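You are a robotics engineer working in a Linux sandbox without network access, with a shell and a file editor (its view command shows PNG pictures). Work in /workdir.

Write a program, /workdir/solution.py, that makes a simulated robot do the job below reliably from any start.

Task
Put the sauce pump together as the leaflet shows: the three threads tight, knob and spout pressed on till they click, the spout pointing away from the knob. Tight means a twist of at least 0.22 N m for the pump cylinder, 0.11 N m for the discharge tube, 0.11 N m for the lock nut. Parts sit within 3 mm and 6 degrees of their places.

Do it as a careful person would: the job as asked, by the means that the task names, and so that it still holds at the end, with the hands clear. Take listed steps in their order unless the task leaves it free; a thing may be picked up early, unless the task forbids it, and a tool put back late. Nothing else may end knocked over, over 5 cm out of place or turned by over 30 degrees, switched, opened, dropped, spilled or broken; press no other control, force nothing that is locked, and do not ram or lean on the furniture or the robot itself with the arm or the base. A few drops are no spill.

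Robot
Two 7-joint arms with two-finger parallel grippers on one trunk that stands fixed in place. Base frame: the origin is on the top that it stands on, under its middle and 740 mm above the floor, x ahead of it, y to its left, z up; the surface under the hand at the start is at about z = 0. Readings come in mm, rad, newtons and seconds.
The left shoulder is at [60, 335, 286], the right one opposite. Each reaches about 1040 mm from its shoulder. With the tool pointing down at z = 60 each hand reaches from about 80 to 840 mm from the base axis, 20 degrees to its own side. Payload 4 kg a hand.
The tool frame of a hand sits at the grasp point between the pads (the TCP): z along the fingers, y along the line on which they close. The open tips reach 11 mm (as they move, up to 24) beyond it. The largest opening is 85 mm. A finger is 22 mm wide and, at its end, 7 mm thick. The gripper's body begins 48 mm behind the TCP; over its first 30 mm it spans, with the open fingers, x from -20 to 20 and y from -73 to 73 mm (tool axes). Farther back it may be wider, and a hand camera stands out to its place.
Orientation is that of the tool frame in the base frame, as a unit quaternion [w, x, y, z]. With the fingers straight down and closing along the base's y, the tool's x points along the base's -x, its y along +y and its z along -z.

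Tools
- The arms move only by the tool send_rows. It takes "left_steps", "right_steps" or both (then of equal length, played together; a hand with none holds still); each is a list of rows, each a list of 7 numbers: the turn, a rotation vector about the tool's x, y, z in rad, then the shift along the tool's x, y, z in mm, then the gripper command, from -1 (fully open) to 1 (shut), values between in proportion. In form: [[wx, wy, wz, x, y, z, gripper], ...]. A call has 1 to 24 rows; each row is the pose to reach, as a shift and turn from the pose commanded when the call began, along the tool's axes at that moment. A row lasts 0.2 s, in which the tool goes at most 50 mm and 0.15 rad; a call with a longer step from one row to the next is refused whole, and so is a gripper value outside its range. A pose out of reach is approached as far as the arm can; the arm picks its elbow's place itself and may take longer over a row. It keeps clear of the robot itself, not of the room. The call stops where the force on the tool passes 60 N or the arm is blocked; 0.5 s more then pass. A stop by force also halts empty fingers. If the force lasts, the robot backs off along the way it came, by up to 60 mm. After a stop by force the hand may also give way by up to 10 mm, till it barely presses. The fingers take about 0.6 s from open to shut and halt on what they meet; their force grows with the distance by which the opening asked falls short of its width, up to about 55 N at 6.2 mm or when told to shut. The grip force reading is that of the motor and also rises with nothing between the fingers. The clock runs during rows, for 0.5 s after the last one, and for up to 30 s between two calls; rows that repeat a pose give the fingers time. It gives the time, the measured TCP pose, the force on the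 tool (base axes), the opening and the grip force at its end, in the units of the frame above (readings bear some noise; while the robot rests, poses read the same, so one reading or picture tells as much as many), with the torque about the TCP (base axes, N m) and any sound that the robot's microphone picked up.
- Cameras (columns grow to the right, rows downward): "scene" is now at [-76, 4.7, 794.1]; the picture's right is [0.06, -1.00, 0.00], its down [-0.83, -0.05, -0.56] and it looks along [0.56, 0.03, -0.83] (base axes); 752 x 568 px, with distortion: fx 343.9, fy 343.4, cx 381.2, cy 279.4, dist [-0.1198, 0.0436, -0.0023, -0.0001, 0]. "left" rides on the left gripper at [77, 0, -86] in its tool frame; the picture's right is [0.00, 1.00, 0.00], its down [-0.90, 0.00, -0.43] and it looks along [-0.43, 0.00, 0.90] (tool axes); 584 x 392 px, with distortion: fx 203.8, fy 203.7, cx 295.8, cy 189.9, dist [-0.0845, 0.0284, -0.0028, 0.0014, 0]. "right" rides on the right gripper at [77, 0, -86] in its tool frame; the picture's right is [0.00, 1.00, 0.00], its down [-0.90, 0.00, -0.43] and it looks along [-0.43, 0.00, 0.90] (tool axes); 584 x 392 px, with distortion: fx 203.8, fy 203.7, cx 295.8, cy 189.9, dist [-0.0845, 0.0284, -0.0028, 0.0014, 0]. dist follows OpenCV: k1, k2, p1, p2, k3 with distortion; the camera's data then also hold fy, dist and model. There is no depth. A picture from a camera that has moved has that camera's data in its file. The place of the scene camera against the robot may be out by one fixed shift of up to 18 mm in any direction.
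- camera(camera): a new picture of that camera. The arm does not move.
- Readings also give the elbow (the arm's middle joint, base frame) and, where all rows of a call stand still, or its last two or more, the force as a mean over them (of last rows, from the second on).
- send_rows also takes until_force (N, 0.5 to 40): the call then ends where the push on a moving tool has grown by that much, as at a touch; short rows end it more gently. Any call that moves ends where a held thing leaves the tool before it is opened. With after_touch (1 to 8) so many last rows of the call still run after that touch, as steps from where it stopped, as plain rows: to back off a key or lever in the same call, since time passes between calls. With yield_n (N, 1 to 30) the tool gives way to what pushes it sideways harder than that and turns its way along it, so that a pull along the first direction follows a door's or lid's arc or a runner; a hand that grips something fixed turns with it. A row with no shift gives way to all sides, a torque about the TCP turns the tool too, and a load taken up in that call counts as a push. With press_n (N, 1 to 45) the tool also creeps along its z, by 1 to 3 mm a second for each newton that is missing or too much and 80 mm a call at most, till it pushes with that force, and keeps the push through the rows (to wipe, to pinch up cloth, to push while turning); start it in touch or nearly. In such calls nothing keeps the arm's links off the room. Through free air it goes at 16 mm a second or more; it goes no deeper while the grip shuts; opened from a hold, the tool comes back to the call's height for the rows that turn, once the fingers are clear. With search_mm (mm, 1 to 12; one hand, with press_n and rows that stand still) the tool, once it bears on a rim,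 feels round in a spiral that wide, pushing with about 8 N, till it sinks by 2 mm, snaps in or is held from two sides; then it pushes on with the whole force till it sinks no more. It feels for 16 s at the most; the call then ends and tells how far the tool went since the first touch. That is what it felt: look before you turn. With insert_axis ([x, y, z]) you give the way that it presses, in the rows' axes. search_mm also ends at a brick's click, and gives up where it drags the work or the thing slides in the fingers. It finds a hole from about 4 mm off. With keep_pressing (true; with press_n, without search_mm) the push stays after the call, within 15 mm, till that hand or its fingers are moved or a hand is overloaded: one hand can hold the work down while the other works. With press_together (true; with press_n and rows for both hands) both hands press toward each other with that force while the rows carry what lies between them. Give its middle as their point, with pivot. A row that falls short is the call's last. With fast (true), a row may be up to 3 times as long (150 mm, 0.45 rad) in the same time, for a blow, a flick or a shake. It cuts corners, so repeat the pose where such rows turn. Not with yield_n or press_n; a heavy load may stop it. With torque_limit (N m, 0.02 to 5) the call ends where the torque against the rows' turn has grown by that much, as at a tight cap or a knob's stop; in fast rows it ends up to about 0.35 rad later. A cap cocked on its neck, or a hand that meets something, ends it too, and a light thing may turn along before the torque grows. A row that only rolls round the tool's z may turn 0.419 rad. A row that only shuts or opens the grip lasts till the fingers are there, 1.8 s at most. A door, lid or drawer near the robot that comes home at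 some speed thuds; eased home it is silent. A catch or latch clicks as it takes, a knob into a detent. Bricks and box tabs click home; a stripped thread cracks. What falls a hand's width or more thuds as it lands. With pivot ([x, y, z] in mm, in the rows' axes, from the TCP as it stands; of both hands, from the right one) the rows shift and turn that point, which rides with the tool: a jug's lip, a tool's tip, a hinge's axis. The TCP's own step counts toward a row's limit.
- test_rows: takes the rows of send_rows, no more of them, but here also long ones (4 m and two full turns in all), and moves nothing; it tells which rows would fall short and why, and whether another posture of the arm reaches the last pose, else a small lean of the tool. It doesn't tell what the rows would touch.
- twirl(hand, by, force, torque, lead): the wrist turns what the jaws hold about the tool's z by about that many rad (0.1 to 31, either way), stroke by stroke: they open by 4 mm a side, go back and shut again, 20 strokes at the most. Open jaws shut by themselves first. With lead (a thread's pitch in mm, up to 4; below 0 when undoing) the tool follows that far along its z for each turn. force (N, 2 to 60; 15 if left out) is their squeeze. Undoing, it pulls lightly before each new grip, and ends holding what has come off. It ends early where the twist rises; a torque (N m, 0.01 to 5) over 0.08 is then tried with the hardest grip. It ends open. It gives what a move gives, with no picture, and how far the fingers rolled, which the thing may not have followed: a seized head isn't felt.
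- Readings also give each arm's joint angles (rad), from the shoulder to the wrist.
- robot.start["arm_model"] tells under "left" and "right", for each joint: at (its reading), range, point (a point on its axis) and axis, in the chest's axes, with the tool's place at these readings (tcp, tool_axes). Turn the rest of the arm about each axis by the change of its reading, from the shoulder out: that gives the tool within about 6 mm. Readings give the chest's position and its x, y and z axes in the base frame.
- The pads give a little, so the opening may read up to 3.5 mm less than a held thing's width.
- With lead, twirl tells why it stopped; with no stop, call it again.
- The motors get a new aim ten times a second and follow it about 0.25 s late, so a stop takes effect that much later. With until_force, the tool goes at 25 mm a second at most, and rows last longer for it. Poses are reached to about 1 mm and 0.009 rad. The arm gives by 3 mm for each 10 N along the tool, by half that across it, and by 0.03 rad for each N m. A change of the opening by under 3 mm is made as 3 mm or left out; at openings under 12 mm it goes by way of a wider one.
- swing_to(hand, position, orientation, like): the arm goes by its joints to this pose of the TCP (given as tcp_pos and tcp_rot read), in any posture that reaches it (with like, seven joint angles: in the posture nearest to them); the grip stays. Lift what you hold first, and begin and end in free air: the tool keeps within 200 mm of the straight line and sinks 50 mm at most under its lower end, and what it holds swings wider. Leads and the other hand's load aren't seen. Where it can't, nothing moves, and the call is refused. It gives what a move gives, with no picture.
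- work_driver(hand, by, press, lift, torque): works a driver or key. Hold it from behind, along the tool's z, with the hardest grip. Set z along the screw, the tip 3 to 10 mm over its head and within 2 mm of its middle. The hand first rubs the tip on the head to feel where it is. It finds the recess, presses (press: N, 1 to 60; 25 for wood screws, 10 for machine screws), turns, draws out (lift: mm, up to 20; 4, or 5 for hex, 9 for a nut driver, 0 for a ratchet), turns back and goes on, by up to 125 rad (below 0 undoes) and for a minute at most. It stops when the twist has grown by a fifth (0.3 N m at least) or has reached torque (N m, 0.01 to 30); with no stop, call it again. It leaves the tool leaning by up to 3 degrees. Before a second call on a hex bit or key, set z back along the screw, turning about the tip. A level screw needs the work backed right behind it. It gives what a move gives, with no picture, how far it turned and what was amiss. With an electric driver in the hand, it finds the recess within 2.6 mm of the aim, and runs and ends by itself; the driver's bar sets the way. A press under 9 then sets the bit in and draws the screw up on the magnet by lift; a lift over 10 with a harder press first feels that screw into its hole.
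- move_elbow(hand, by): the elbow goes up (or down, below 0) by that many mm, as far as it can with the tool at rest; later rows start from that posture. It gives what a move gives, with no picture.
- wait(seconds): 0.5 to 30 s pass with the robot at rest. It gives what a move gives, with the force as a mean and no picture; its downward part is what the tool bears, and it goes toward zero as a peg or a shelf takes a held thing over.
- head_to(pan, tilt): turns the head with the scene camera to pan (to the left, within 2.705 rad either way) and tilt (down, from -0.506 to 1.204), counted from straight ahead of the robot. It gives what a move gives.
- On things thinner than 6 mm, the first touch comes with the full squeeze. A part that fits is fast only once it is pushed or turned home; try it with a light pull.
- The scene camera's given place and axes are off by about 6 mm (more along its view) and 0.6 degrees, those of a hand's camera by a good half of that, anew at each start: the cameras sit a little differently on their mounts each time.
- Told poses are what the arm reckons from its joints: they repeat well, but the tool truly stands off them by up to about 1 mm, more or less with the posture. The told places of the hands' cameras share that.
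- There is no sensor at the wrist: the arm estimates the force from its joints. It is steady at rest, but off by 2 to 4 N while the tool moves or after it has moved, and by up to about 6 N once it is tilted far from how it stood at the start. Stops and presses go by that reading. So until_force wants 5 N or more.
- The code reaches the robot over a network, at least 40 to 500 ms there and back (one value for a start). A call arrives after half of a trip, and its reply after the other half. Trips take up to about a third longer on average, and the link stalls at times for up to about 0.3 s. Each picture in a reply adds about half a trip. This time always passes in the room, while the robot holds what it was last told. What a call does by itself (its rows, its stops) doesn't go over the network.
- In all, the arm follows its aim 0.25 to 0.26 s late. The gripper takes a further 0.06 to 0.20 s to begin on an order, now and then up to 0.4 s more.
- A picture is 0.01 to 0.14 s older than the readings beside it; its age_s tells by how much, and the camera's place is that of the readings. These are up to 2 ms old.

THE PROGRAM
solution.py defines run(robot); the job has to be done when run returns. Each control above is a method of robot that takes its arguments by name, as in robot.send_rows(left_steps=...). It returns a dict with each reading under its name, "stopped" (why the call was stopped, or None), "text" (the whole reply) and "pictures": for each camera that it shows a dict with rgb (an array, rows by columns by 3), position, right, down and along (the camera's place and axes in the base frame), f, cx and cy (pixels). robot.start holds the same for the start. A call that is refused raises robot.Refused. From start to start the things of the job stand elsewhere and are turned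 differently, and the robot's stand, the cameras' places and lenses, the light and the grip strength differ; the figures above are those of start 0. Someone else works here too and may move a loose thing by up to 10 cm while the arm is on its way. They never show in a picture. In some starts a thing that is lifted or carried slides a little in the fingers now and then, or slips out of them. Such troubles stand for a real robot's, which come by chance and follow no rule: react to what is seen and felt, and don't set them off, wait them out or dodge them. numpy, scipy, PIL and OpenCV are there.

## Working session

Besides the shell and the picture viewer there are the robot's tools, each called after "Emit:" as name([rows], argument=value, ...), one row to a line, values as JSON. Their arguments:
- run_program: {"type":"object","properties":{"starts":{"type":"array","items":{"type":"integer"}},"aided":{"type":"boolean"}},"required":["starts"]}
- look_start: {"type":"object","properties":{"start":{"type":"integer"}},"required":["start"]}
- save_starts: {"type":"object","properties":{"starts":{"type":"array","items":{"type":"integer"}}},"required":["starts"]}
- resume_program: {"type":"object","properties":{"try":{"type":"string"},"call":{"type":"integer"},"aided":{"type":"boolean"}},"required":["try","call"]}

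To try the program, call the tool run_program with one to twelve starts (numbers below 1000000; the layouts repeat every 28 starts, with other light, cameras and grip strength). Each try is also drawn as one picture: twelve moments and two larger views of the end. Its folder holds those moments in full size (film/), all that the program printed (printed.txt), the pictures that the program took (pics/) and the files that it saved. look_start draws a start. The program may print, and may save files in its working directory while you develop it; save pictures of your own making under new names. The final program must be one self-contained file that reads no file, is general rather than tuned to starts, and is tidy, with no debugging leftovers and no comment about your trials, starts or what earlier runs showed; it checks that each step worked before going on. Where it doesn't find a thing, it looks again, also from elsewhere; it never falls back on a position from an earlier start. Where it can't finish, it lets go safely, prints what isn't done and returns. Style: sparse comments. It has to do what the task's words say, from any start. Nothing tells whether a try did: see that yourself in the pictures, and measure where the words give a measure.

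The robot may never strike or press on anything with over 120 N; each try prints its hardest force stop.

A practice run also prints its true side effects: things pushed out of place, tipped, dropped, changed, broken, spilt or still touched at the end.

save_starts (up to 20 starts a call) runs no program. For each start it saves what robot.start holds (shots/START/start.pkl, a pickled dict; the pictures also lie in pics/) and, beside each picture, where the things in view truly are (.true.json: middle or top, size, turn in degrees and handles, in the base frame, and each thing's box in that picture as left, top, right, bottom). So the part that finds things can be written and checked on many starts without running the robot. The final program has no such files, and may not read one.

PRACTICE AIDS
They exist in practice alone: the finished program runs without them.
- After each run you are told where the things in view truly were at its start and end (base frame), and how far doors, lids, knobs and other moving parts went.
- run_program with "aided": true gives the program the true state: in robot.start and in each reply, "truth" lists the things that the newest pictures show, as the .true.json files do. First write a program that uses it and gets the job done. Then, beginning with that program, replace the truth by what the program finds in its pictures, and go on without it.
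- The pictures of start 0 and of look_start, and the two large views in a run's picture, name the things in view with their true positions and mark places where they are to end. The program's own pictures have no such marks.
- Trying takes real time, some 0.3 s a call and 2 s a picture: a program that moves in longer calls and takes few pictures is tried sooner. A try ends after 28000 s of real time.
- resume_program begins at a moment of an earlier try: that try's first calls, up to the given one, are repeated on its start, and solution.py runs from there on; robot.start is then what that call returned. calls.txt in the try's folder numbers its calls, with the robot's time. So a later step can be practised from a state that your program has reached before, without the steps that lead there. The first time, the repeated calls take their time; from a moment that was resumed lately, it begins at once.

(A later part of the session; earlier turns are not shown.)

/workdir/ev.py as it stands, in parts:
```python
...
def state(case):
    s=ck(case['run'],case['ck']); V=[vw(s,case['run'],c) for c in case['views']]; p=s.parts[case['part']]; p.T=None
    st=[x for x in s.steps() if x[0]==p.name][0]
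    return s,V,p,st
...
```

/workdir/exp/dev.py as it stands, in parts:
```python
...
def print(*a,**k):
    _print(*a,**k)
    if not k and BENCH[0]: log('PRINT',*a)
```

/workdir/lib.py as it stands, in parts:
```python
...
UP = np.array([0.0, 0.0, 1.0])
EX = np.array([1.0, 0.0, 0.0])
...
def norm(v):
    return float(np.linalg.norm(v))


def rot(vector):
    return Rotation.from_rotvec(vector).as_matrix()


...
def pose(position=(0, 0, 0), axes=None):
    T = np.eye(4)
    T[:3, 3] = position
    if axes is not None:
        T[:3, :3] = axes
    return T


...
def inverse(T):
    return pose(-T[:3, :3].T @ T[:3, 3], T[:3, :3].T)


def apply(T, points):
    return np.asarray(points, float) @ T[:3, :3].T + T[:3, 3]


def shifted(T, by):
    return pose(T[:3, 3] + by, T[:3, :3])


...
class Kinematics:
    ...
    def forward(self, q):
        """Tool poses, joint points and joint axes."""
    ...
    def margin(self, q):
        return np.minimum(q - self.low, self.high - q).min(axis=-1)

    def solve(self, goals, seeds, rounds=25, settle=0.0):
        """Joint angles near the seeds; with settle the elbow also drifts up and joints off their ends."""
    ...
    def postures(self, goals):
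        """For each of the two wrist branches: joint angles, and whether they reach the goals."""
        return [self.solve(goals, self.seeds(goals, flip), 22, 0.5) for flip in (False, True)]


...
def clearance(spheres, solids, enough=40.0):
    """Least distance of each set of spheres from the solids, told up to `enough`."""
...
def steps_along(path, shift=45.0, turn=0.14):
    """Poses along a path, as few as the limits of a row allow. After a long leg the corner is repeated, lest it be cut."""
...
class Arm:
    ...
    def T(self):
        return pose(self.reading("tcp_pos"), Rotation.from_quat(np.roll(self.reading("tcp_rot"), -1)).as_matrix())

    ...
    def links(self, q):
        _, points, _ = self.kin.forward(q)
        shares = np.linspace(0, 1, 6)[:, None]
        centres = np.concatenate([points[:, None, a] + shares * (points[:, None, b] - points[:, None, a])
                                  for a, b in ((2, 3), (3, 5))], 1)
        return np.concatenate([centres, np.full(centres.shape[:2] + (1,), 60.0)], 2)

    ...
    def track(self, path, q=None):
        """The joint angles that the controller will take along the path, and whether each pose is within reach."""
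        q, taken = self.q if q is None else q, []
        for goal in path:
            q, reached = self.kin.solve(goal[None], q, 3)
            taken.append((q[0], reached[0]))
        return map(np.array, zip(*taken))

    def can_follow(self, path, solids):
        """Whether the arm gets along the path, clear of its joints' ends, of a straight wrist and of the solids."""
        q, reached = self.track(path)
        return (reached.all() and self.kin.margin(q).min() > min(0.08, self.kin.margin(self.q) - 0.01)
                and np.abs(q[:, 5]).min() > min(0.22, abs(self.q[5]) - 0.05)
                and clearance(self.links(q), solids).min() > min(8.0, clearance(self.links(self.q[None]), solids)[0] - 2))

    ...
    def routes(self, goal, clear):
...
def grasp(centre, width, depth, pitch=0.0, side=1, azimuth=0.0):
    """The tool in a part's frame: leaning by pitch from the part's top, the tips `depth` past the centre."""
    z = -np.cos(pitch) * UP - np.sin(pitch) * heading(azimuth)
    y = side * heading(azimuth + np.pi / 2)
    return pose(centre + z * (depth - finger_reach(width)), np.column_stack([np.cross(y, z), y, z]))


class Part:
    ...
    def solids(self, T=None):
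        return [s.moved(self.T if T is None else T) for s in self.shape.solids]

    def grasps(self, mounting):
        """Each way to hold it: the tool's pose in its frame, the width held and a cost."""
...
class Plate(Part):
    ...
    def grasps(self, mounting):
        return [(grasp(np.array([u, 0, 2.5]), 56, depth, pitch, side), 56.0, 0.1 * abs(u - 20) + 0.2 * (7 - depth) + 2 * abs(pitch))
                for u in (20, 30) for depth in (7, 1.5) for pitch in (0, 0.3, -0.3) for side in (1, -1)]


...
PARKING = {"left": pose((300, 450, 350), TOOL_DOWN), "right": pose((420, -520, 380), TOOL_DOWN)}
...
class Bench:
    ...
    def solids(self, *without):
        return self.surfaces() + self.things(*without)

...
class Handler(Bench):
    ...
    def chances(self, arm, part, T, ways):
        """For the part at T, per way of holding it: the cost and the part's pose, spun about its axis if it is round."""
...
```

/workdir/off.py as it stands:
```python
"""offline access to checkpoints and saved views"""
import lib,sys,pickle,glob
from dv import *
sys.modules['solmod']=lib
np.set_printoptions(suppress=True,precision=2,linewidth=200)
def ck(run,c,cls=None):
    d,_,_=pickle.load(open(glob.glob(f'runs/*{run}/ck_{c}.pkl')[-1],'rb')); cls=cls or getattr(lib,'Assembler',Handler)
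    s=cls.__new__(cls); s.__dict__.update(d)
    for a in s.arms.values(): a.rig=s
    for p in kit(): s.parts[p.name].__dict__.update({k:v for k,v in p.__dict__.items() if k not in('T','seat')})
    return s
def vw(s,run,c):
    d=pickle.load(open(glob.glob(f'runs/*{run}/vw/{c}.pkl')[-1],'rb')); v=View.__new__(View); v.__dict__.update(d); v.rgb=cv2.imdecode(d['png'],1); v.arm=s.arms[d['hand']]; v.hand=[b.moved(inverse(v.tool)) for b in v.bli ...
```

```bash
cd /workdir && cat src/c_collide.py | sed -n 45,111p; tail -32 runs/049_start26/log.txt | cut -c1-260; cat t_26.py; tail -8 runs/049_start24/log.txt | cut -c1-200; ls runs/049_start2[46]/ck*
```

```text
    return np.concatenate([centres, np.broadcast_to(spheres[:, 3:], centres.shape[:2] + (1,))], 2)


class Solid:
    """A box (three half sizes) or an upright cylinder (radius and half height) round the origin of T."""

    def __init__(self, T, half, margin=0.0):
        self.T, self.half, self.margin = T, np.array(half, float), margin

    def distance(self, points):
        p = np.abs((points - self.T[:3, 3]) @ self.T[:3, :3])
        if len(self.half) == 2:
            p = np.stack([np.hypot(p[..., 0], p[..., 1]), p[..., 2]], -1)
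        p = p - self.half
        return np.linalg.norm(np.maximum(p, 0), axis=-1) + np.minimum(p.max(axis=-1), 0) - self.margin

    def moved(self, T, margin=0.0):
        return Solid(T @ self.T, self.half, self.margin + margin)

    def hides(self, points, eye, grow):
        """Which of the points it hides from the eye."""
        p, e = (points - self.T[:3, 3]) @ self.T[:3, :3], (eye - self.T[:3, 3]) @ self.T[:3, :3]
        d, half = e - p + 1e-9, self.half + grow
        flat = slice(0, 3) if len(half) == 3 else slice(2, 3)
        h = half if len(half) == 3 else half[1:]
        a, b = (-h - p[:, flat]) / d[:, flat], (h - p[:, flat]) / d[:, flat]
        enter, leave = np.minimum(a, b).max(axis=1), np.maximum(a, b).min(axis=1)
        if len(half) == 2:
            dd = (d[:, :2] ** 2).sum(1)
            nearest = -(p[:, :2] * d[:, :2]).sum(1) / dd
            inside = nearest**2 - ((p[:, :2] ** 2).sum(1) - half[0] ** 2) / dd
            span = np.where(inside > 0, np.sqrt(np.abs(inside)), -1.0)
            enter, leave = np.maximum(enter, nearest - span), np.minimum(leave, nearest + span)
        return (leave > np.maximum(enter, 0)) & (enter < 1)


def bar(a, b, half_x, half_y):
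    a, b = np.array(a, float), np.array(b, float)
    return Solid(pose((a + b) / 2, axes_from(b - a)), (half_x, half_y, norm(b - a) / 2))


def hand_solids(opening):
    """The parts of the hand that stand in a camera's way, in the tool frame."""
    tip, y = finger_reach(opening), opening / 2
    solids = [bar((0, 0, PALM), (0, 0, -100), 15, 38), Solid(pose((0, 0, -200)), (39, 100))]
    for s in (-1, 1):
        solids += [bar((0, s * (y + 3.5), tip), (0, s * (y + 3.5), tip - 38), 11, 3.5),
                   bar((0, s * (y + 9), tip - 9), (0, s * (y + 9), tip - 45), 9, 4),
                   bar((0, s * (y + 9), tip - 38), (0, s * 13, -84), 20, 8),
                   bar((0, s * (y + 4), tip - 43), (0, s * (y + 32), tip - 48), 15, 8),
                   bar((0, s * (y + 23), tip - 43), (0, s * (56 + 0.08 * opening), -85), 15, 10)]
    return solids


def clearance(spheres, solids, enough=40.0):
    """Least distance of each set of spheres from the solids, told up to `enough`."""
    least = np.full(len(spheres), enough)
    low = (spheres[..., :3] - spheres[..., 3:]).min(axis=1)
    high = (spheres[..., :3] + spheres[..., 3:]).max(axis=1)
    for solid in solids:
        extent = np.abs(solid.T[:3, :3]) @ solid.half[[0, -2, -1]] + solid.margin + enough
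        a, b = solid.T[:3, 3] - extent, solid.T[:3, 3] + extent
        near = np.flatnonzero((low < b).all(axis=1) & (high > a).all(axis=1) & (least > -5))
        if len(near):
            s = spheres[near]
            least[near] = np.minimum(least[near], (solid.distance(s[..., :3]) - s[..., 3]).min(axis=1))
    return least
[547s c320] search 2.6s 2 views; missing []
[547s c320] examine discharge tube 3.9s False [-66.2  -2.2  25.6] t 91.4 like 0.73 th [48, 49]
[547s c320] plan discharge tube 0.8s right to [-144.   54.   16.] t0.0 w 11.4 pitch 90 tool tilt 1 -> 90 from [-66.2  -2.2  25.6] t 91.4
[560s c325] examine discharge tube 0.4s True [-69.2  -2.4  25.4] t 91.7 like 0.87 th [50, 51]
[569s c331] taken discharge tube width 12.3/11.4 now 12.3 grip 25.1
[573s c332] PRINT discharge tube: the right arm found no way to [ 560. -237.  156.]
[600s c333] PRINT discharge tube: the right arm found no way to [ 599. -189.   74.]
[630s c334] PRINT discharge tube: the right arm found no way to [ 599. -189.   74.]
[661s c335] PRINT discharge tube: the right arm found no way to [ 599. -189.   74.]
[689s c336] PRINT discharge tube: the right arm found no way to [ 599. -189.   74.]
[717s c337] PRINT discharge tube: the right arm found no way to [ 599. -189.   74.]
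[748s c338] PRINT discharge tube: the right arm found no way to [ 599. -189.   74.]
[778s c339] PRINT discharge tube: the right arm found no way to [ 599. -189.   74.]
[778s c339]   ! carry_out the discharge tube could not be mounted
[778s c339] Traceback (most recent call last):
  File "solution.py", line 2335, in run
    if P[name].seat is None: s.carry_out(name,*step)
                             ~~~~~~~~~~~^^^^^^^^^^^^
  File "solution.py", line 2197, in g
    try: r=f(s,*a,**k)
           ~^^^^^^^^^^
  File "solution.py", line 2127, in carry_out
    raise Trouble(f"the {name} could not be mounted")
<run_path>.Trouble: the discharge tube could not be mounted

[778s c339] PRINT y: r=f(s,*a,**k)
           ~^^^^^^^^^^
  File "solution.py", line 2127, in carry_out
    raise Trouble(f"the {name} could not be mounted")
<run_path>.Trouble: the discharge tube could not be mounted

[836s c343] PRINT the right arm found no way to [ 420. -520.  380.]
import os,sys
import mock; from lib import *; from builtins import print
import off
np.set_printoptions(suppress=True,precision=2,linewidth=200)
def tv(old,a,goal,solids,onward=(),insist=True):
    q0=a.q
    try:
        old(a,goal,solids,onward,insist); print(a.name,'->',goal[:3,3],'q',a.q)
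    except Trouble as e:
        if not insist: raise
        print('FAIL',mock.CUR,a.name,'at',a.T[:3,3],q0,a.q,'goal',goal[:3,3],goal[:3,2],goal[:3,0],'\nlim',a.kin.low,a.kin.high)
        body=a.body(); print('ends',clearance(carried(body,np.array([a.T,goal])),solids),'links',clearance(a.links(a.q[None]),solids))
        for way in list(a.routes(goal,lambda w:True))[:7]:
            path=np.array(steps_along(way,12.,.07)); q,ok=a.track(steps_along(way+list(onward),30.,.12))
            print('   ',len(way),'clr',clearance(carried(body,path),solids)[:8],ok[-1],ok.mean().round(2),'margin %.2f'%a.kin.margin(q).min(),np.minimum(q-a.kin.low,a.kin.high-q).min(0).argmin(),'links %.0f'%clearance(a.links(q),solids).min(),'q5 %.2f'%np.abs(q[:,5]).min())
        os._exit(0)
mock.wrap(Arm,'travel',tv)
s=off.ck('049_start26',297); s.robot=mock.Robot(s)
for a in s.arms.values(): a.robot=s.robot
n=[0]
def pd(old,s,arm,T):
    p=arm.part; old(s,arm,T)
    if not n[0]:
        n[0]=1
        def ex(s,part,views):
            Handler.examine=mock.examine
            V=[off.vw(s,'049_start26',c) for c in (323,325)]
            part.T=max((settle_on(part,resting(part,s.board[:3,:3]@rot(UP*t)@rot(EY*1.6),apply(s.board,(-69,-2,12))),V,s.things(part),3.,s.board) for t in (1.57,-1.57)),key=lambda f:f[1])[0]
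            sp=s.parts['spring']; sp.T=resting(sp,s.board[:3,:3]@rot(UP*1.3)@rot(EY*1.57),apply(s.board,(-160,-56,12)))
            g=part.grasps; part.grasps=lambda m:[w for w in g(m) if m or (w[1]==11.4 and abs(w[0][2,2])<0.01)]
            e=Arm.effort; Arm.effort=lambda a,G,S:e(a,G,S)+(np.inf if a.name=='left' else 0)
            print('real',V[0].tool[:3,3],V[0].tool[:3,0],V[1].tool[:3,3],V[1].tool[:3,0])
            return False
        Handler.examine=ex
mock.wrap(Handler,'put_down',pd)
mock.CUR[0]='discharge tube'; name,*st=s.steps()[4]; s.carry_out(name,*st); print(mock.PL,mock.OUT)
TypeError: 'int' object is not subscriptable

[889s c466] PRINT self.board, known, low, high)
  File "solution.py", line 1107, in __init__
    mean = total[..., 1:3] / (total[..., :1] + 0.02)
           ~~~~~^^^^^^^^^^
TypeError: 'int' object is not subscriptable

runs/049_start24/ck_152.pkl
runs/049_start24/ck_181.pkl
runs/049_start24/ck_304.pkl
runs/049_start24/ck_462.pkl
runs/049_start24/ck_53.pkl
runs/049_start24/ck_83.pkl
runs/049_start26/ck_110.pkl
runs/049_start26/ck_141.pkl
runs/049_start26/ck_297.pkl
runs/049_start26/ck_49.pkl
runs/049_start26/ck_80.pkl
```

```bash
cd /workdir && cat src/b_kin.py; cat t_m.py; cat mock.py | head -80
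```

```text
class Kinematics:
    """Forward and inverse kinematics of one arm, for many poses at once."""

    def __init__(self, model, chest):
        self.at = np.array(model["at"])
        self.low, self.high = np.array(model["range"]).T
        self.low[3] = 0.2  # a straight elbow is kept out of all plans
        self.points = apply(chest, model["point"])
        self.axes = unit(np.array(model["axis"]) @ chest[:3, :3].T)
        tool = np.array(model["tool_axes"]).T
        self.tool = chest @ pose(model["tcp"], axes_from(tool[:, 2], tool[:, 0]))
        self.skew = np.array([np.cross(np.eye(3), a) for a in self.axes])

    def forward(self, q):
        """Tool poses, joint points and joint axes."""
        n = len(q)
        R, t = np.tile(np.eye(3), (n, 1, 1)), np.zeros((n, 3))
        points, axes = np.empty((n, 7, 3)), np.empty((n, 7, 3))
        for j in range(7):
            points[:, j], axes[:, j] = R @ self.points[j] + t, R @ self.axes[j]
            a, K = (q[:, j] - self.at[j])[:, None, None], self.skew[j]
            R = R @ (np.eye(3) + np.sin(a) * K + (1 - np.cos(a)) * (K @ K))
            t = points[:, j] - R @ self.points[j]
        T = np.tile(np.eye(4), (n, 1, 1))
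        T[:, :3, :3], T[:, :3, 3] = R @ self.tool[:3, :3], R @ self.tool[:3, 3] + t
        return T, points, axes

    def margin(self, q):
        return np.minimum(q - self.low, self.high - q).min(axis=-1)

    def solve(self, goals, seeds, rounds=25, settle=0.0):
        """Joint angles near the seeds; with settle the elbow also drifts up and joints off their ends."""
        q = np.array(np.broadcast_to(seeds, (len(goals), 7)))
        for k in range(rounds + 1):
            T, points, axes = self.forward(q)
            miss = np.hstack([(goals[:, :3, 3] - T[:, :3, 3]) / 300,
                              rotvec(goals[:, :3, :3] @ T[:, :3, :3].transpose(0, 2, 1))])
            if k == rounds:
                break
            J = np.concatenate([np.cross(axes, T[:, None, :3, 3] - points) / 300, axes], 2).transpose(0, 2, 1)
            pinv = J.transpose(0, 2, 1) @ np.linalg.inv(J @ J.transpose(0, 2, 1) + 1e-3 * np.eye(6))
            step = (pinv @ miss[..., None])[..., 0]
            if settle and k < rounds - 4:
                wish = np.clip(self.low + 0.6 - q, 0, 1) - np.clip(q - self.high + 0.6, 0, 1)
                wish[:, :3] += np.cross(axes[:, :3], points[:, None, 3] - points[:, :3])[..., 2] / 600
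                wish[:, 2] -= 0.1 * q[:, 2]
                step += settle * (wish - (pinv @ (J @ wish[..., None]))[..., 0])
            step /= np.maximum(1, np.abs(step).max(axis=1, keepdims=True) / 0.5)
            q = np.clip(q + step, self.low, self.high)
        return q, np.linalg.norm(miss, axis=1) < 0.005

    def seeds(self, goals, flip=False):
        """Elbow-up postures with the wrist turned for each goal."""
        wrist = goals[:, :3, 3] - goals[:, :3, 2] * norm(self.tool[:3, 3] - self.points[5])
        upper, fore = norm(self.points[3] - self.points[1]), norm(self.points[5] - self.points[3])
        way = wrist - self.points[1]
        far = np.clip(np.linalg.norm(way, axis=1), 200, upper + fore - 3)
        q = np.zeros((len(goals), 7))
        q[:, 0] = np.arctan2(way[:, 1], way[:, 0]) * np.sign(self.axes[0, 2])
        q[:, 1] = np.arccos(np.clip(unit(way)[:, 2], -1, 1)) - np.arccos((upper**2 + far**2 - fore**2) / (2 * upper * far))
        q[:, 3] = np.pi - np.arccos((upper**2 + fore**2 - far**2) / (2 * upper * fore))
        z = goals[:, :3, 2]

        def turn(a, b, about):
            return np.arctan2((np.cross(a, b) * about).sum(1), (a * b).sum(1))

        T, _, axes = self.forward(q)
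        q[:, 4] = turn(axes[:, 5], unit(np.cross(T[:, :3, 2], z)) * (-1 if flip else 1), axes[:, 4])
        T, _, axes = self.forward(q)
        q[:, 5] = turn(T[:, :3, 2], z, axes[:, 5])
        T, _, axes = self.forward(q)
        q[:, 6] = turn(T[:, :3, 0], goals[:, :3, 0], axes[:, 6])
        return np.clip(q, self.low, self.high)

    def postures(self, goals):
        """For each of the two wrist branches: joint angles, and whether they reach the goals."""
        return [self.solve(goals, self.seeds(goals, flip), 22, 0.5) for flip in (False, True)]
import os,sys
import mock; from lib import *; from builtins import print
def tv(old,a,goal,solids,onward=(),insist=True):
    q0=a.q
    try:
        old(a,goal,solids,onward,insist)
        if '-q' in sys.argv: print(a.name,'->',goal[:3,3],'z',goal[:3,2],'q',a.q)
    except Trouble as e:
        if not insist: raise
        print('FAIL',mock.CUR,a.name,'at',a.T[:3,3],q0,a.q,'goal',goal[:3,3],goal[:3,2],goal[:3,0])
        for q,ok in a.kin.postures(np.array([goal,*onward])): print('  ',ok,q[0],a.kin.margin(q).round(2),clearance(a.links(q),solids))
        body=a.body(); print('ends',clearance(carried(body,np.array([a.T,goal])),solids),'onward',clearance(carried(body,np.array([goal,*onward])),solids))
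        for way in list(a.routes(goal,lambda w:True))[:7]:
            path=np.array(steps_along(way,12.,.07)); q,ok=a.track(steps_along(way+list(onward),30.,.12))
            print('   ',len(way),'clr %.1f'%clearance(carried(body,path),solids).min(),ok[-1],ok.mean().round(2),'margin %.2f'%a.kin.margin(q).min(),np.minimum(q-a.kin.low,a.kin.high-q).min(0).argmin(),'links %.0f'%clearance(a.links(q),solids).min(),'jump %.2f'%np.abs(np.diff(q,axis=0)).max(initial=0))
        os._exit(0)
mock.wrap(Arm,'travel',tv)
print(mock.go(int(sys.argv[1]),only=sys.argv[2]))
"""kinematic dry run of the whole job from a bearings checkpoint: planning, travel and clearances only"""
import sys,glob,time,pickle,traceback,re,types
import lib; from lib import *
sys.modules['solmod']=lib
np.set_printoptions(suppress=True,precision=1,linewidth=200)
OUT=[]; CUR=['']
def say(*a): OUT.append(' '.join(map(str,a)))
class Robot:
    class Refused(Exception): pass
    def __init__(r,s): r.s=s; r.st=dict(s.state); r.st['text']=''; r.block={h:0 for h in HANDS}; r.hits={}
    def put(r,h,q,T):
        r.st=st=dict(r.st); k=r.s.arms[h].kin
        st[h+'_joint angles']=q; st[h+'_tcp_pos']=T[:3,3].copy(); st[h+'_tcp_rot']=np.roll(Rotation.from_matrix(T[:3,:3]).as_quat(),1); st[h+'_elbow']=k.forward(q[None])[1][0,3]
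        st[h+'_wrist_force']=np.zeros(3); st[h+'_torque']=np.zeros(3); st['stopped']=None
    def watch(r,a,path,Q):
        s=r.s; fn=[f.name for f in traceback.extract_stack() if f.filename.endswith('lib.py') and f.name not in('send','move','command','grip','settle')][-1]
        near=[p for p in s.parts.values() if p.T is not None and p.name==CUR[0]]
        c=clearance(carried(hand_spheres(max(a.opening,r.block[a.name])),path),s.solids(*near)).min()
        cl=clearance(a.links(Q),s.solids()).min()
        cp=clearance(carried(np.pad(apply(a.held,a.part.skin),((0,0),(0,1))),path),s.fixtures+s.clutter()+(s.things()if fn=='travel' else [])).min() if a.part else 9
        for kind,v,lim in(('hand',c,0),('link',cl,0),('load',cp,-1.5)):
            if v<lim: key=(CUR[0],fn,kind); r.hits[key]=min(r.hits.get(key,0),round(v,1))
    def send_rows(r,**k):
        h='left' if 'left_steps' in k else 'right'; a=r.s.arms[h]; rows=k[h+'_steps']; q=a.q; prev=a.aim; path=[]; Q=[]; T=a.T; ok=[True]
        for row in rows:
            G=a.aim@pose(row[3:6],rot(row[:3]))
            for f in (0.5,1):
                g=blend(prev,G,f); qq,ok=a.kin.solve(g[None],q,4); q=qq[0]; T=g if ok[0] else a.kin.forward(qq)[0][0]; path.append(T); Q.append(q)
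            prev=G
        if not ok[0] and gap(T,G)[0]>4: r.hits[(CUR[0],[f.name for f in traceback.extract_stack() if f.filename.endswith('lib.py') and f.name not in('send','move','command','grip','settle')][-1],'short')]=round(gap(T,G)[0])
        r.watch(a,np.array(path),np.array(Q)); r.put(h,q,T); w=42.6*(1-rows[-1][6])
        r.st[h+'_grip_width']=max(w,r.block[h]); r.st['clock']+=0.2*len(rows)+0.9; return r.st
    def move_elbow(r,hand,by):
        a=r.s.arms[hand]; q,ok=a.kin.solve(a.T[None],a.q,40,0.5); r.put(hand,q[0],a.T); r.st['clock']+=2; return r.st
    def swing_to(r,hand,position,orientation,like):
        r.put(hand,np.array(like),pose(position,Rotation.from_quat(np.roll(orientation,-1)).as_matrix())); r.st['clock']+=8; say('   swing',CUR[0],hand); return r.st
def wrap(cls,name,f):
    old=getattr(cls,name); setattr(cls,name,lambda s,*a,**k:f(old,s,*a,**k))
Arm.picture=lambda a:types.SimpleNamespace()
def examine(s,part,views):
    part.T=s.levelled(part); return True
Handler.examine=examine
Handler.measure_held=lambda s,a,v:1
Handler.look_again=lambda s,p:None
Assembler.sight_pump=lambda s,v:0
Assembler.sight_mouth=lambda s,*a:np.zeros(3)
lib.fit=lambda shape,T,*a,**k:(T,0.7); lib.tint=lambda *a:1
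Assembler.holds_fast=lambda s,a:True
Assembler.tighten=lambda s,*a:True
def probe(s,arm,entry,depth): arm.move(shifted(entry,2*UP),shifted(entry,-depth*UP)); return depth
Assembler.probe=probe
def push(s,arm,lowest,limit):
    arm.move(shifted(arm.aim,UP*(lowest+3-arm.aim[2,3])))
    if limit>40: s.heard.append('snap')
Assembler.push=push
def close_on(old,s,arm,part,way): s.robot.block[arm.name]=way[1]; return old(s,arm,part,way)
wrap(Handler,'close_on',close_on)
def let_go(old,s,arm): s.robot.block[arm.name]=0; return old(s,arm)
wrap(Handler,'let_go',let_go)
def study(old,s,arm,*a,**k):
    V=old(s,arm,*a,**k)
    if len(V)<2: say('   views',len(V),CUR[0],traceback.extract_stack()[-3].name)
    return V
wrap(Bench,'study',study)
PL=[]
def nm(old,s,part,seat):
    t=time.process_time(); r=old(s,part,seat); (arm,way,T,end),final=r; tl=lambda M:round(np.degrees(np.arccos(np.clip(M[2,2],-1,1))))
    PL.append(f"{arm.name[0]}{tl(T)}>{'F' if final else tl(end)}p{180-tl(way[0])}"+('!%.0fs'%(time.process_time()-t) if time.process_time()-t>8 else '')); return r
wrap(Handler,'next_move',nm)
lib.print=lambda *a:say('   PRINT',*a)
def load(st):
    f=[re.search(r'c(\d+)\] === checkpoint bearings',open(l).read()) and l for l in sorted(glob.glob(f'runs/*_start{st}/log.txt'))]; l=[x for x in f if x][-1]
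    c=re.search(r'c(\d+)\] === checkpoint bearings',open(l).read())[1]; d,_,_=pickle.load(open(l.replace('log.txt',f'ck_{c}.pkl'),'rb'))
    s=Assembler.__new__(Assembler); s.released=set(); s.__dict__.update(d); s.robot=Robot(s)
    for a in s.arms.values(): a.rig=s; a.robot=s.robot; a.touched=False
    for p in kit(): s.parts[p.name].__dict__.update({k:v for k,v in p.__dict__.items() if k not in('T','seat')})
    return s
def snap(s,f):
    r=s.robot; pickle.dump(s,open(f,'wb'))
def go(st,tweak=None,only=None):
```

```bash
cd /workdir && export OMP_NUM_THREADS=1 OPENBLAS_NUM_THREADS=1; sed -n 1,44p src/c_collide.py; grep -n "plunger" runs/049_start24/log.txt | cut -c1-200 | tail -12; cat > t_24.py <<'E'
from off import *
s=ck('049_start24',462); p=s.parts['plunger']; print(p.T,p.centre, apply(inverse(s.board),p.centre))
for a in s.arms.values():
    W=p.grasps(False); eff=a.effort; c1,_=s.chances(a,p,p.T,W); a.effort=lambda T,so:np.zeros(len(T)); c2,S=s.chances(a,p,p.T,W); a.effort=eff
    f=lambda c:sorted({(round(np.degrees(np.arccos(-w[0][2,2]))),round(w[0][2,3]/10)*10) for w,k in zip(W,c) if np.isfinite(k)})
    print(a.name,np.isfinite(c1).sum(),np.isfinite(c2).sum(),len(c1),f(c1),f(c2))
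for q in s.parts.values():
    if q.T is not None and norm(q.centre-p.centre)<200: print(q.name,q.centre)
E
python3 t_24.py
```

```text
PALM = -48.0
CAMERA_AT = np.array([77.0, 0.0, -86.0])
CAMERA_AXES = axes_from([-0.4314, 0, 0.9022], EY)


def finger_reach(opening):
    """How far the finger tips stand beyond the TCP."""
    return 24.3 - 0.92 * (57.15 - np.sqrt(57.15**2 - (opening / 2 - 4.9) ** 2))


def lattice(xs, ys, zs, radius):
    return np.array([(x, y, z, radius) for x in xs for y in ys for z in zs], float)


def chain(a, b, radius, spacing=0.8):
    count = int(np.ceil(norm(np.subtract(b, a)) / (spacing * radius))) + 1
    return np.column_stack([np.linspace(a, b, count), np.full(count, radius)])


HAND_BODY = np.vstack([
    lattice((-10, 0, 10), (-24, -12, 0, 12, 24), (-58, -72, -88), 11),
    chain((0, 0, -120), (0, 0, -250), 41, 0.5), lattice((0,), (0,), (-275, -310), 56),
    lattice((-46,), (-9, 9), (-92, -110), 14), lattice((-28, 28), (-14, 14), (-108,), 13),
    lattice((78, 86), (-5, 5), (-97,), 17), chain((45, 0, -116), (68, 0, -104), 14),
    lattice((45, 68), (-34, -12, 12, 34), (-154,), 17)])


def hand_spheres(opening):
    """The hand as spheres (x, y, z, radius) in the tool frame."""
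    tip, y = finger_reach(opening), opening / 2
    knuckle = (62 + 0.04 * opening, -70 - 0.15 * opening)
    finger = np.vstack([
        lattice((-11, 0, 11), (y, y + 7), (tip,), 0),
        lattice((-7.5, 0, 7.5), (y + 3.5,), tip - np.arange(3.5, 36, 6), 3.5),
        lattice((-7, 0, 7), (y + 8,), tip - np.arange(13, 36, 7), 4),
        *[chain((x, y + 8, tip - 44), (x, 13, -78), 8, 1.2) for x in (-12, 0, 12)],
        *[chain((x, y + 21, tip - 43), (x, knuckle[0] - 6, knuckle[1]), 9, 1.2) for x in (-8, 8)],
        *[chain((x, knuckle[0] - 6, knuckle[1]), (x, 34, -88), 9, 1.2) for x in (-6, 6)]])
    return np.vstack([finger, finger * (1, -1, 1, 1), HAND_BODY])


def carried(spheres, poses):
    """Spheres of a rigid body at each of the poses: (poses, spheres, 4)."""
    centres = spheres[:, :3] @ poses[:, :3, :3].transpose(0, 2, 1) + poses[:, None, :3, 3]
3:[160s c53]    body [ 0  0 25] t0 | white ball [237 -76  22] t0 | seal [-130 -105   22] t2 | cylinder [-53 123  26] t82 | discharge tube [284  38  23] t83 | plunger [-398 -186   11] t94 | bridge plat
95:[868s c462]   ! next_move no hand can take the plunger
96:[868s c462] PRINT plunger: no hand can take the plunger
[[  -0.05    0.7     0.71  836.3 ]
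 [   0.05    0.72   -0.7  -101.3 ]
 [  -1.     -0.     -0.07   17.16]
 [   0.      0.      0.      1.  ]] [ 896.47 -159.95   10.95] [-397.64 -185.84   10.77]
left 0 41 130 [] [(30, 80), (45, 70), (60, 70), (60, 100), (75, 60), (75, 70), (75, 90), (75, 100), (90, 60), (90, 90), (105, 50), (105, 60), (105, 80), (105, 90), (120, 50), (120, 80), (135, 50), (135, 70)]
right 0 41 130 [] [(30, 80), (45, 70), (60, 70), (60, 100), (75, 60), (75, 70), (75, 90), (75, 100), (90, 60), (90, 90), (105, 50), (105, 60), (105, 80), (105, 90), (120, 50), (120, 80), (135, 50), (135, 70)]
plunger [ 896.47 -159.95   10.95]
first collar [ 705.58 -153.98   22.24]
second collar [ 751.75 -107.91   22.15]
```

```bash
cd /workdir && cat > solution.py <<'E'
def run(robot):
    s=robot.start
    for k in ('right_tcp_pos','right_tcp_rot','right_joint angles','right_elbow','right_grip_width','left_tcp_pos'): print(k,s[k])
E
grep -n "" runs/049_start26/calls.txt | sed -n 326,336p | cut -c1-200
```

```text
326:326 561.9 s send_rows
327:327 564.4 s send_rows
328:328 565.3 s send_rows
329:329 566.2 s send_rows
330:330 567.5 s send_rows
331:331 569.0 s send_rows
332:332 572.9 s move_elbow
333:333 600.0 s move_elbow
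334:334 630.5 s move_elbow
335:335 660.9 s move_elbow
336:336 689.4 s move_elbow
```

Emit:
resume_program(try="049_start26", call=332)

```text
start 26: the program ran to its end; ended at 573 s after 0 calls; force stops 0; side effects: sp tube is still touched; picture: runs/050_start26/film.png
truly, at the start (base frame, mm): large valve ball middle [579.0, -285.0, 20.0], turned 11.0 degrees; small valve ball middle [628.0, 48.0, 19.0], turned -137.0 degrees; cylinder seal middle [671.0, -99.0, 23.0], turned 135.0 degrees; plunger middle [640.0, -13.0, 96.0], turned 120.0 degrees; bridge plate middle [455.0, 159.0, 24.0], turned 135.0 degrees; guide bush middle [762.0, -82.0, 20.0], turned -6.0 degrees; gauging collar middle [772.0, -179.0, 22.0], turned 135.0 degrees; gauging collar middle [726.0, -225.0, 22.0], turned 135.0 degrees; return spring middle [627.0, -164.0, 37.0], turned 99.0 degrees; spring washer middle [536.0, 36.0, 24.0], turned 135.0 degrees; pump cylinder middle [571.0, 93.0, 33.0], turned -161.0 degrees; discharge tube middle [281.0, -25.0, 13.0], turned -179.0 degrees; lock nut middle [331.0, 105.0, 18.0], turned 54.0 degrees; pump knob middle [275.0, 35.0, 28.0], turned -25.0 degrees; pump spout middle [463.0, -179.0, 16.0], turned 95.0 degrees; pump drying board middle [536.0, -49.0, 13.0], turned 135.0 degrees
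truly, at the end (base frame, mm): large valve ball middle [521.0, -98.0, 34.0], turned 32.0 degrees; small valve ball middle [478.0, -53.0, 33.0], turned 77.0 degrees; cylinder seal middle [520.0, -99.0, 28.0], turned 88.0 degrees; plunger middle [640.0, -13.0, 96.0], turned 120.0 degrees; bridge plate middle [455.0, 160.0, 24.0], turned 135.0 degrees; gauging collar middle [772.0, -178.0, 22.0], turned 135.0 degrees; gauging collar middle [726.0, -224.0, 22.0], turned 135.0 degrees; return spring middle [652.0, -134.0, 20.0], turned -70.0 degrees; spring washer middle [536.0, 36.0, 24.0], turned 135.0 degrees; pump cylinder middle [521.0, -98.0, 73.0], turned -81.0 degrees; discharge tube middle [554.0, -128.0, 55.0], turned -49.0 degrees; lock nut middle [331.0, 105.0, 18.0], turned 54.0 degrees; pump knob middle [275.0, 35.0, 28.0], turned -25.0 degrees; pump spout middle [463.0, -178.0, 16.0], turned 95.0 degrees; pump drying board middle [536.0, -49.0, 13.0], turned 135.0 degrees; pump body middle [505.0, -81.0, 25.0], turned 134.0 degrees
right_tcp_pos [585.8, -96.0, 70.7]
right_tcp_rot [-0.013, -0.385, 0.923, -0.004]
right_joint angles [0.035, 1.045, -0.845, 1.265, 0.775, 1.19, 3.009]
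right_elbow [421.8, -325.0, 500.9]
right_grip_width 12.3
left_tcp_pos [301.3, 450.5, 350.6]
```

```bash
cd /workdir && export OMP_NUM_THREADS=1 OPENBLAS_NUM_THREADS=1; cat > t_24.py <<'E'
from off import *
import time
s=ck('049_start24',462); p=s.parts['plunger']; a=s.arms['right']
print(norm(a.kin.points[3]-a.kin.points[1]),norm(a.kin.points[5]-a.kin.points[3]),norm(a.kin.tool[:3,3]-a.kin.points[5]),a.kin.points[1])
g0=p.grips
for extra in ([(7.2,16.1,(6,3))],[(30,3.9,(7,4))]):
    p.grips=extra; W=p.grasps(False); c1,S=s.chances(a,p,p.T,W)
    print(extra,sorted({(round(np.degrees(np.arccos(-w[0][2,2]))),round(k,1)) for w,k in zip(W,c1) if np.isfinite(k)}))
W=[(pose((0,0,7.25),rot(EX*np.pi/2))@grasp(np.zeros(3),14.5,d,0,side),14.5,1.0) for d in (-6,-8) for side in (1,-1)]
c1,S=s.chances(a,p,p.T,W); print(c1,[(T@w[0])[:3,2] for T,w in zip(S,W)])
E
python3 t_24.py
```

```text
420.7640461827869 314.45340673186416 309.50032310166006 [  59.83 -335.28  285.7 ]
[(7.2, 16.1, (6, 3))] [(90, np.float64(2.1)), (90, np.float64(2.5)), (105, np.float64(1.6)), (105, np.float64(2.0))]
[(30, 3.9, (7, 4))] [(105, np.float64(1.6)), (105, np.float64(2.0))]
[1.62 1.25 1.61 1.24] [array([ 0.46,  0.54, -0.71]), array([ 0.46,  0.54, -0.71]), array([ 0.46,  0.54, -0.71]), array([ 0.46,  0.54, -0.71])]
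```

```bash
cd /workdir && export OMP_NUM_THREADS=1 OPENBLAS_NUM_THREADS=1; cat > t_26b.py <<'E'
from off import *
s=ck('049_start26',297); a=s.arms['right']; s.state=dict(s.state)
s.state.update({'right_tcp_pos':[585.8,-96,70.7],'right_tcp_rot':[-0.013,-0.385,0.923,-0.004],'right_joint angles':[0.035,1.045,-0.845,1.265,0.775,1.19,3.009],'right_grip_width':12.3,'right_elbow':[421.8,-325.0,500.9]})
print(a.kin.low,a.kin.high); a.opening=4; a.aim=a.T
s.parts['discharge tube'].T=None
for goal in (PARKING['right'],shifted(a.T,100*UP)):
  for way in list(a.routes(goal,lambda w:True))[:3]:
    q,ok=a.track(steps_along(way,30.,.12)); print(len(way),ok.astype(int),a.kin.margin(q).round(2), a.can_follow(steps_along(way,30.,.12),s.solids()),clearance(a.links(q),s.solids()).min())
print(a.kin.solve(a.T[None],a.q,40,0.5),a.kin.postures(a.T[None]))
print(a.kin.forward(a.kin.solve(a.T[None],a.q,40,0.5)[0])[1][0,3])
E
python3 t_26b.py; grep -n "" runs/049_start26/calls.txt | sed -n 305,326p | cut -c1-100 | tr '\n' ';'; sed -n '/c297/,$p' runs/049_start26/log.txt | head -20 | cut -c1-200
```

```text
[-3.05 -2.2  -3.05  0.2  -3.05 -2.04 -3.05] [3.05 2.2  3.05 2.53 3.05 2.04 3.05]
2 [1 1 1 1 1 1 1 1 1 1 1 0 0 0 0 0 0 0 0] [0.07 0.09 0.1  0.11 0.11 0.11 0.09 0.08 0.05 0.03 0.   0.   0.   0.   0.   0.   0.   0.   0.  ] False 40.0
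4 [1 1 1 1 1 1 1 1 1 1 1 1 0 0 0 0 0 0 0 0 0 0 0] [0.03 0.02 0.02 0.05 0.06 0.08 0.08 0.08 0.08 0.06 0.04 0.02 0.   0.   0.   0.   0.   0.   0.   0.   0.   0.   0.  ] False 40.0
16 [1 1 1 1 1 1 1 1 1 1 1 1 1 1 1 1 1 1 1 1 1 1 1 1 1 1 1 1 1 1 1 1 1 1 1 1 1 1 1 1 1 1 1 1 1 1 1 1 1 1 1 1 1 1 1 1 1 1 1 1 1 1 1 1 1 1 1 1 1 1 1 1 1 1 1 1 1 1 1 1 1 1] [0.03 0.02 0.02 0.11 0.19 0.27 0.36 0.44 0.44 0.52 0.61 0.69 0.76 0.76 0.76 0.76 0.76 0.75 0.75 0.74 0.74 0.74 0.74 0.74 0.73 0.73 0.73 0.72 0.72 0.72 0.71 0.71 0.71 0.7  0.7  0.69 0.69 0.68 0.68
 0.68 0.67 0.67 0.66 0.66 0.66 0.65 0.65 0.64 0.63 0.63 0.63 0.62 0.62 0.61 0.6  0.6  0.6  0.59 0.58 0.58 0.57 0.57 0.57 0.56 0.55 0.55 0.54 0.54 0.54 0.53 0.52 0.51 0.51 0.5  0.5  0.5  0.49 0.48
 0.48 0.47 0.47 0.47] False 40.0
2 [1 1 1 0] [0.03 0.01 0.   0.  ] False 40.0
4 [1 1 1 1 0 0 0] [0.03 0.02 0.02 0.   0.   0.   0.  ] False 40.0
16 [1 1 1 1 1 1 1 1 1 1 1 1 1 1 1 1 1 1 1 1 1 1 1 1 1 1 1 1 1 1 1 1 1 1 1 1 1 1 1 1 1 1 1 1 1 1 1 1 1 1 1 1 1 1 1 1 1 1 1 1 1 1 1 1 1 1 1 1 1 1 1 1 1 1 1 1 1 1 1] [0.03 0.02 0.02 0.13 0.24 0.34 0.45 0.45 0.55 0.66 0.77 0.79 0.79 0.8  0.8  0.8  0.8  0.8  0.8  0.8  0.8  0.8  0.8  0.8  0.8  0.8  0.8  0.8  0.8  0.8  0.8  0.81 0.8  0.8  0.8  0.8  0.8  0.8  0.8
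 0.8  0.8  0.8  0.8  0.8  0.8  0.8  0.8  0.8  0.79 0.79 0.79 0.79 0.79 0.79 0.79 0.78 0.78 0.78 0.78 0.78 0.78 0.77 0.77 0.77 0.77 0.77 0.76 0.76 0.76 0.75 0.75 0.75 0.75 0.75 0.74 0.68 0.59 0.59
 0.59] False 40.0
(array([[ 0.05,  1.03, -0.81,  1.27,  0.75,  1.17,  3.03]]), array([ True])) [(array([[ 0.56,  0.88,  0.28,  1.3 , -0.24,  1.02, -2.6 ]]), array([ True])), (array([[ 0.16,  0.94, -0.52,  1.28, -2.66, -1.07,  0.04]]), array([ True]))]
[ 418.97 -320.8   505.84]
305:305 519.8 s send_rows;306:306 520.7 s send_rows;307:307 522.0 s send_rows;308:308 523.5 s send_rows;309:309 529.0 s send_rows;310:310 529.2 s camera;311:311 530.6 s send_rows;312:312 532.1 s send_rows;313:313 533.2 s send_rows;314:314 534.7 s send_rows;315:315 536.4 s send_rows;316:316 538.7 s move_elbow;317:317 543.4 s send_rows;318:318 543.6 s camera;319:319 546.9 s send_rows;320:320 547.1 s camera;321:321 552.9 s send_rows;322:322 556.2 s send_rows;323:323 556.4 s camera;324:324 559.7 s send_rows;325:325 559.9 s camera;326:326 561.9 s send_rows;[501s c297] [('cylinder', [-25.3, 0.8, 73.9], -81.0, 0, [31.0, 116.0]), ('ump body', [-1.2, -0.6, 25.9], 133.0, 0, [12.0, 38.0])]
[501s c297] === checkpoint cylinder
[501s c297] plan discharge tube 0.7s right to [-132.   54.   16.] t0.0 w 15.0 pitch 75 tool tilt 18 -> 75 from [198.  118.   12.9] t 92.7
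[514s c302] examine discharge tube 0.2s True [196.8 118.4  12.8] t 92.0 like 0.94 th [45, 46]
[524s c308] taken discharge tube width 16.0/15.0 now 16.0 grip 24.3
[529s c310] held discharge tube 0.41 d [-0.36  0.25  1.34] [-0.   2.5  0. ] end [58.64  0.02 33.85] th 47
[535s c314] plan discharge tube 0.3s right final w 23.4 pitch 0 tool tilt 0 -> 0 from [-132.    54.    79.5] t 0.0
[547s c320] GONE [array([-145.,  -28.,   37.])] ['spring']
[547s c320] search 2.6s 2 views; missing []
[547s c320] examine discharge tube 3.9s False [-66.2  -2.2  25.6] t 91.4 like 0.73 th [48, 49]
[547s c320] plan discharge tube 0.8s right to [-144.   54.   16.] t0.0 w 11.4 pitch 90 tool tilt 1 -> 90 from [-66.2  -2.2  25.6] t 91.4
[560s c325] examine discharge tube 0.4s True [-69.2  -2.4  25.4] t 91.7 like 0.87 th [50, 51]
[569s c331] taken discharge tube width 12.3/11.4 now 12.3 grip 25.1
[573s c332] PRINT discharge tube: the right arm found no way to [ 560. -237.  156.]
[600s c333] PRINT discharge tube: the right arm found no way to [ 599. -189.   74.]
[630s c334] PRINT discharge tube: the right arm found no way to [ 599. -189.   74.]
[661s c335] PRINT discharge tube: the right arm found no way to [ 599. -189.   74.]
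[689s c336] PRINT discharge tube: the right arm found no way to [ 599. -189.   74.]
[717s c337] PRINT discharge tube: the right arm found no way to [ 599. -189.   74.]
[748s c338] PRINT discharge tube: the right arm found no way to [ 599. -189.   74.]
```

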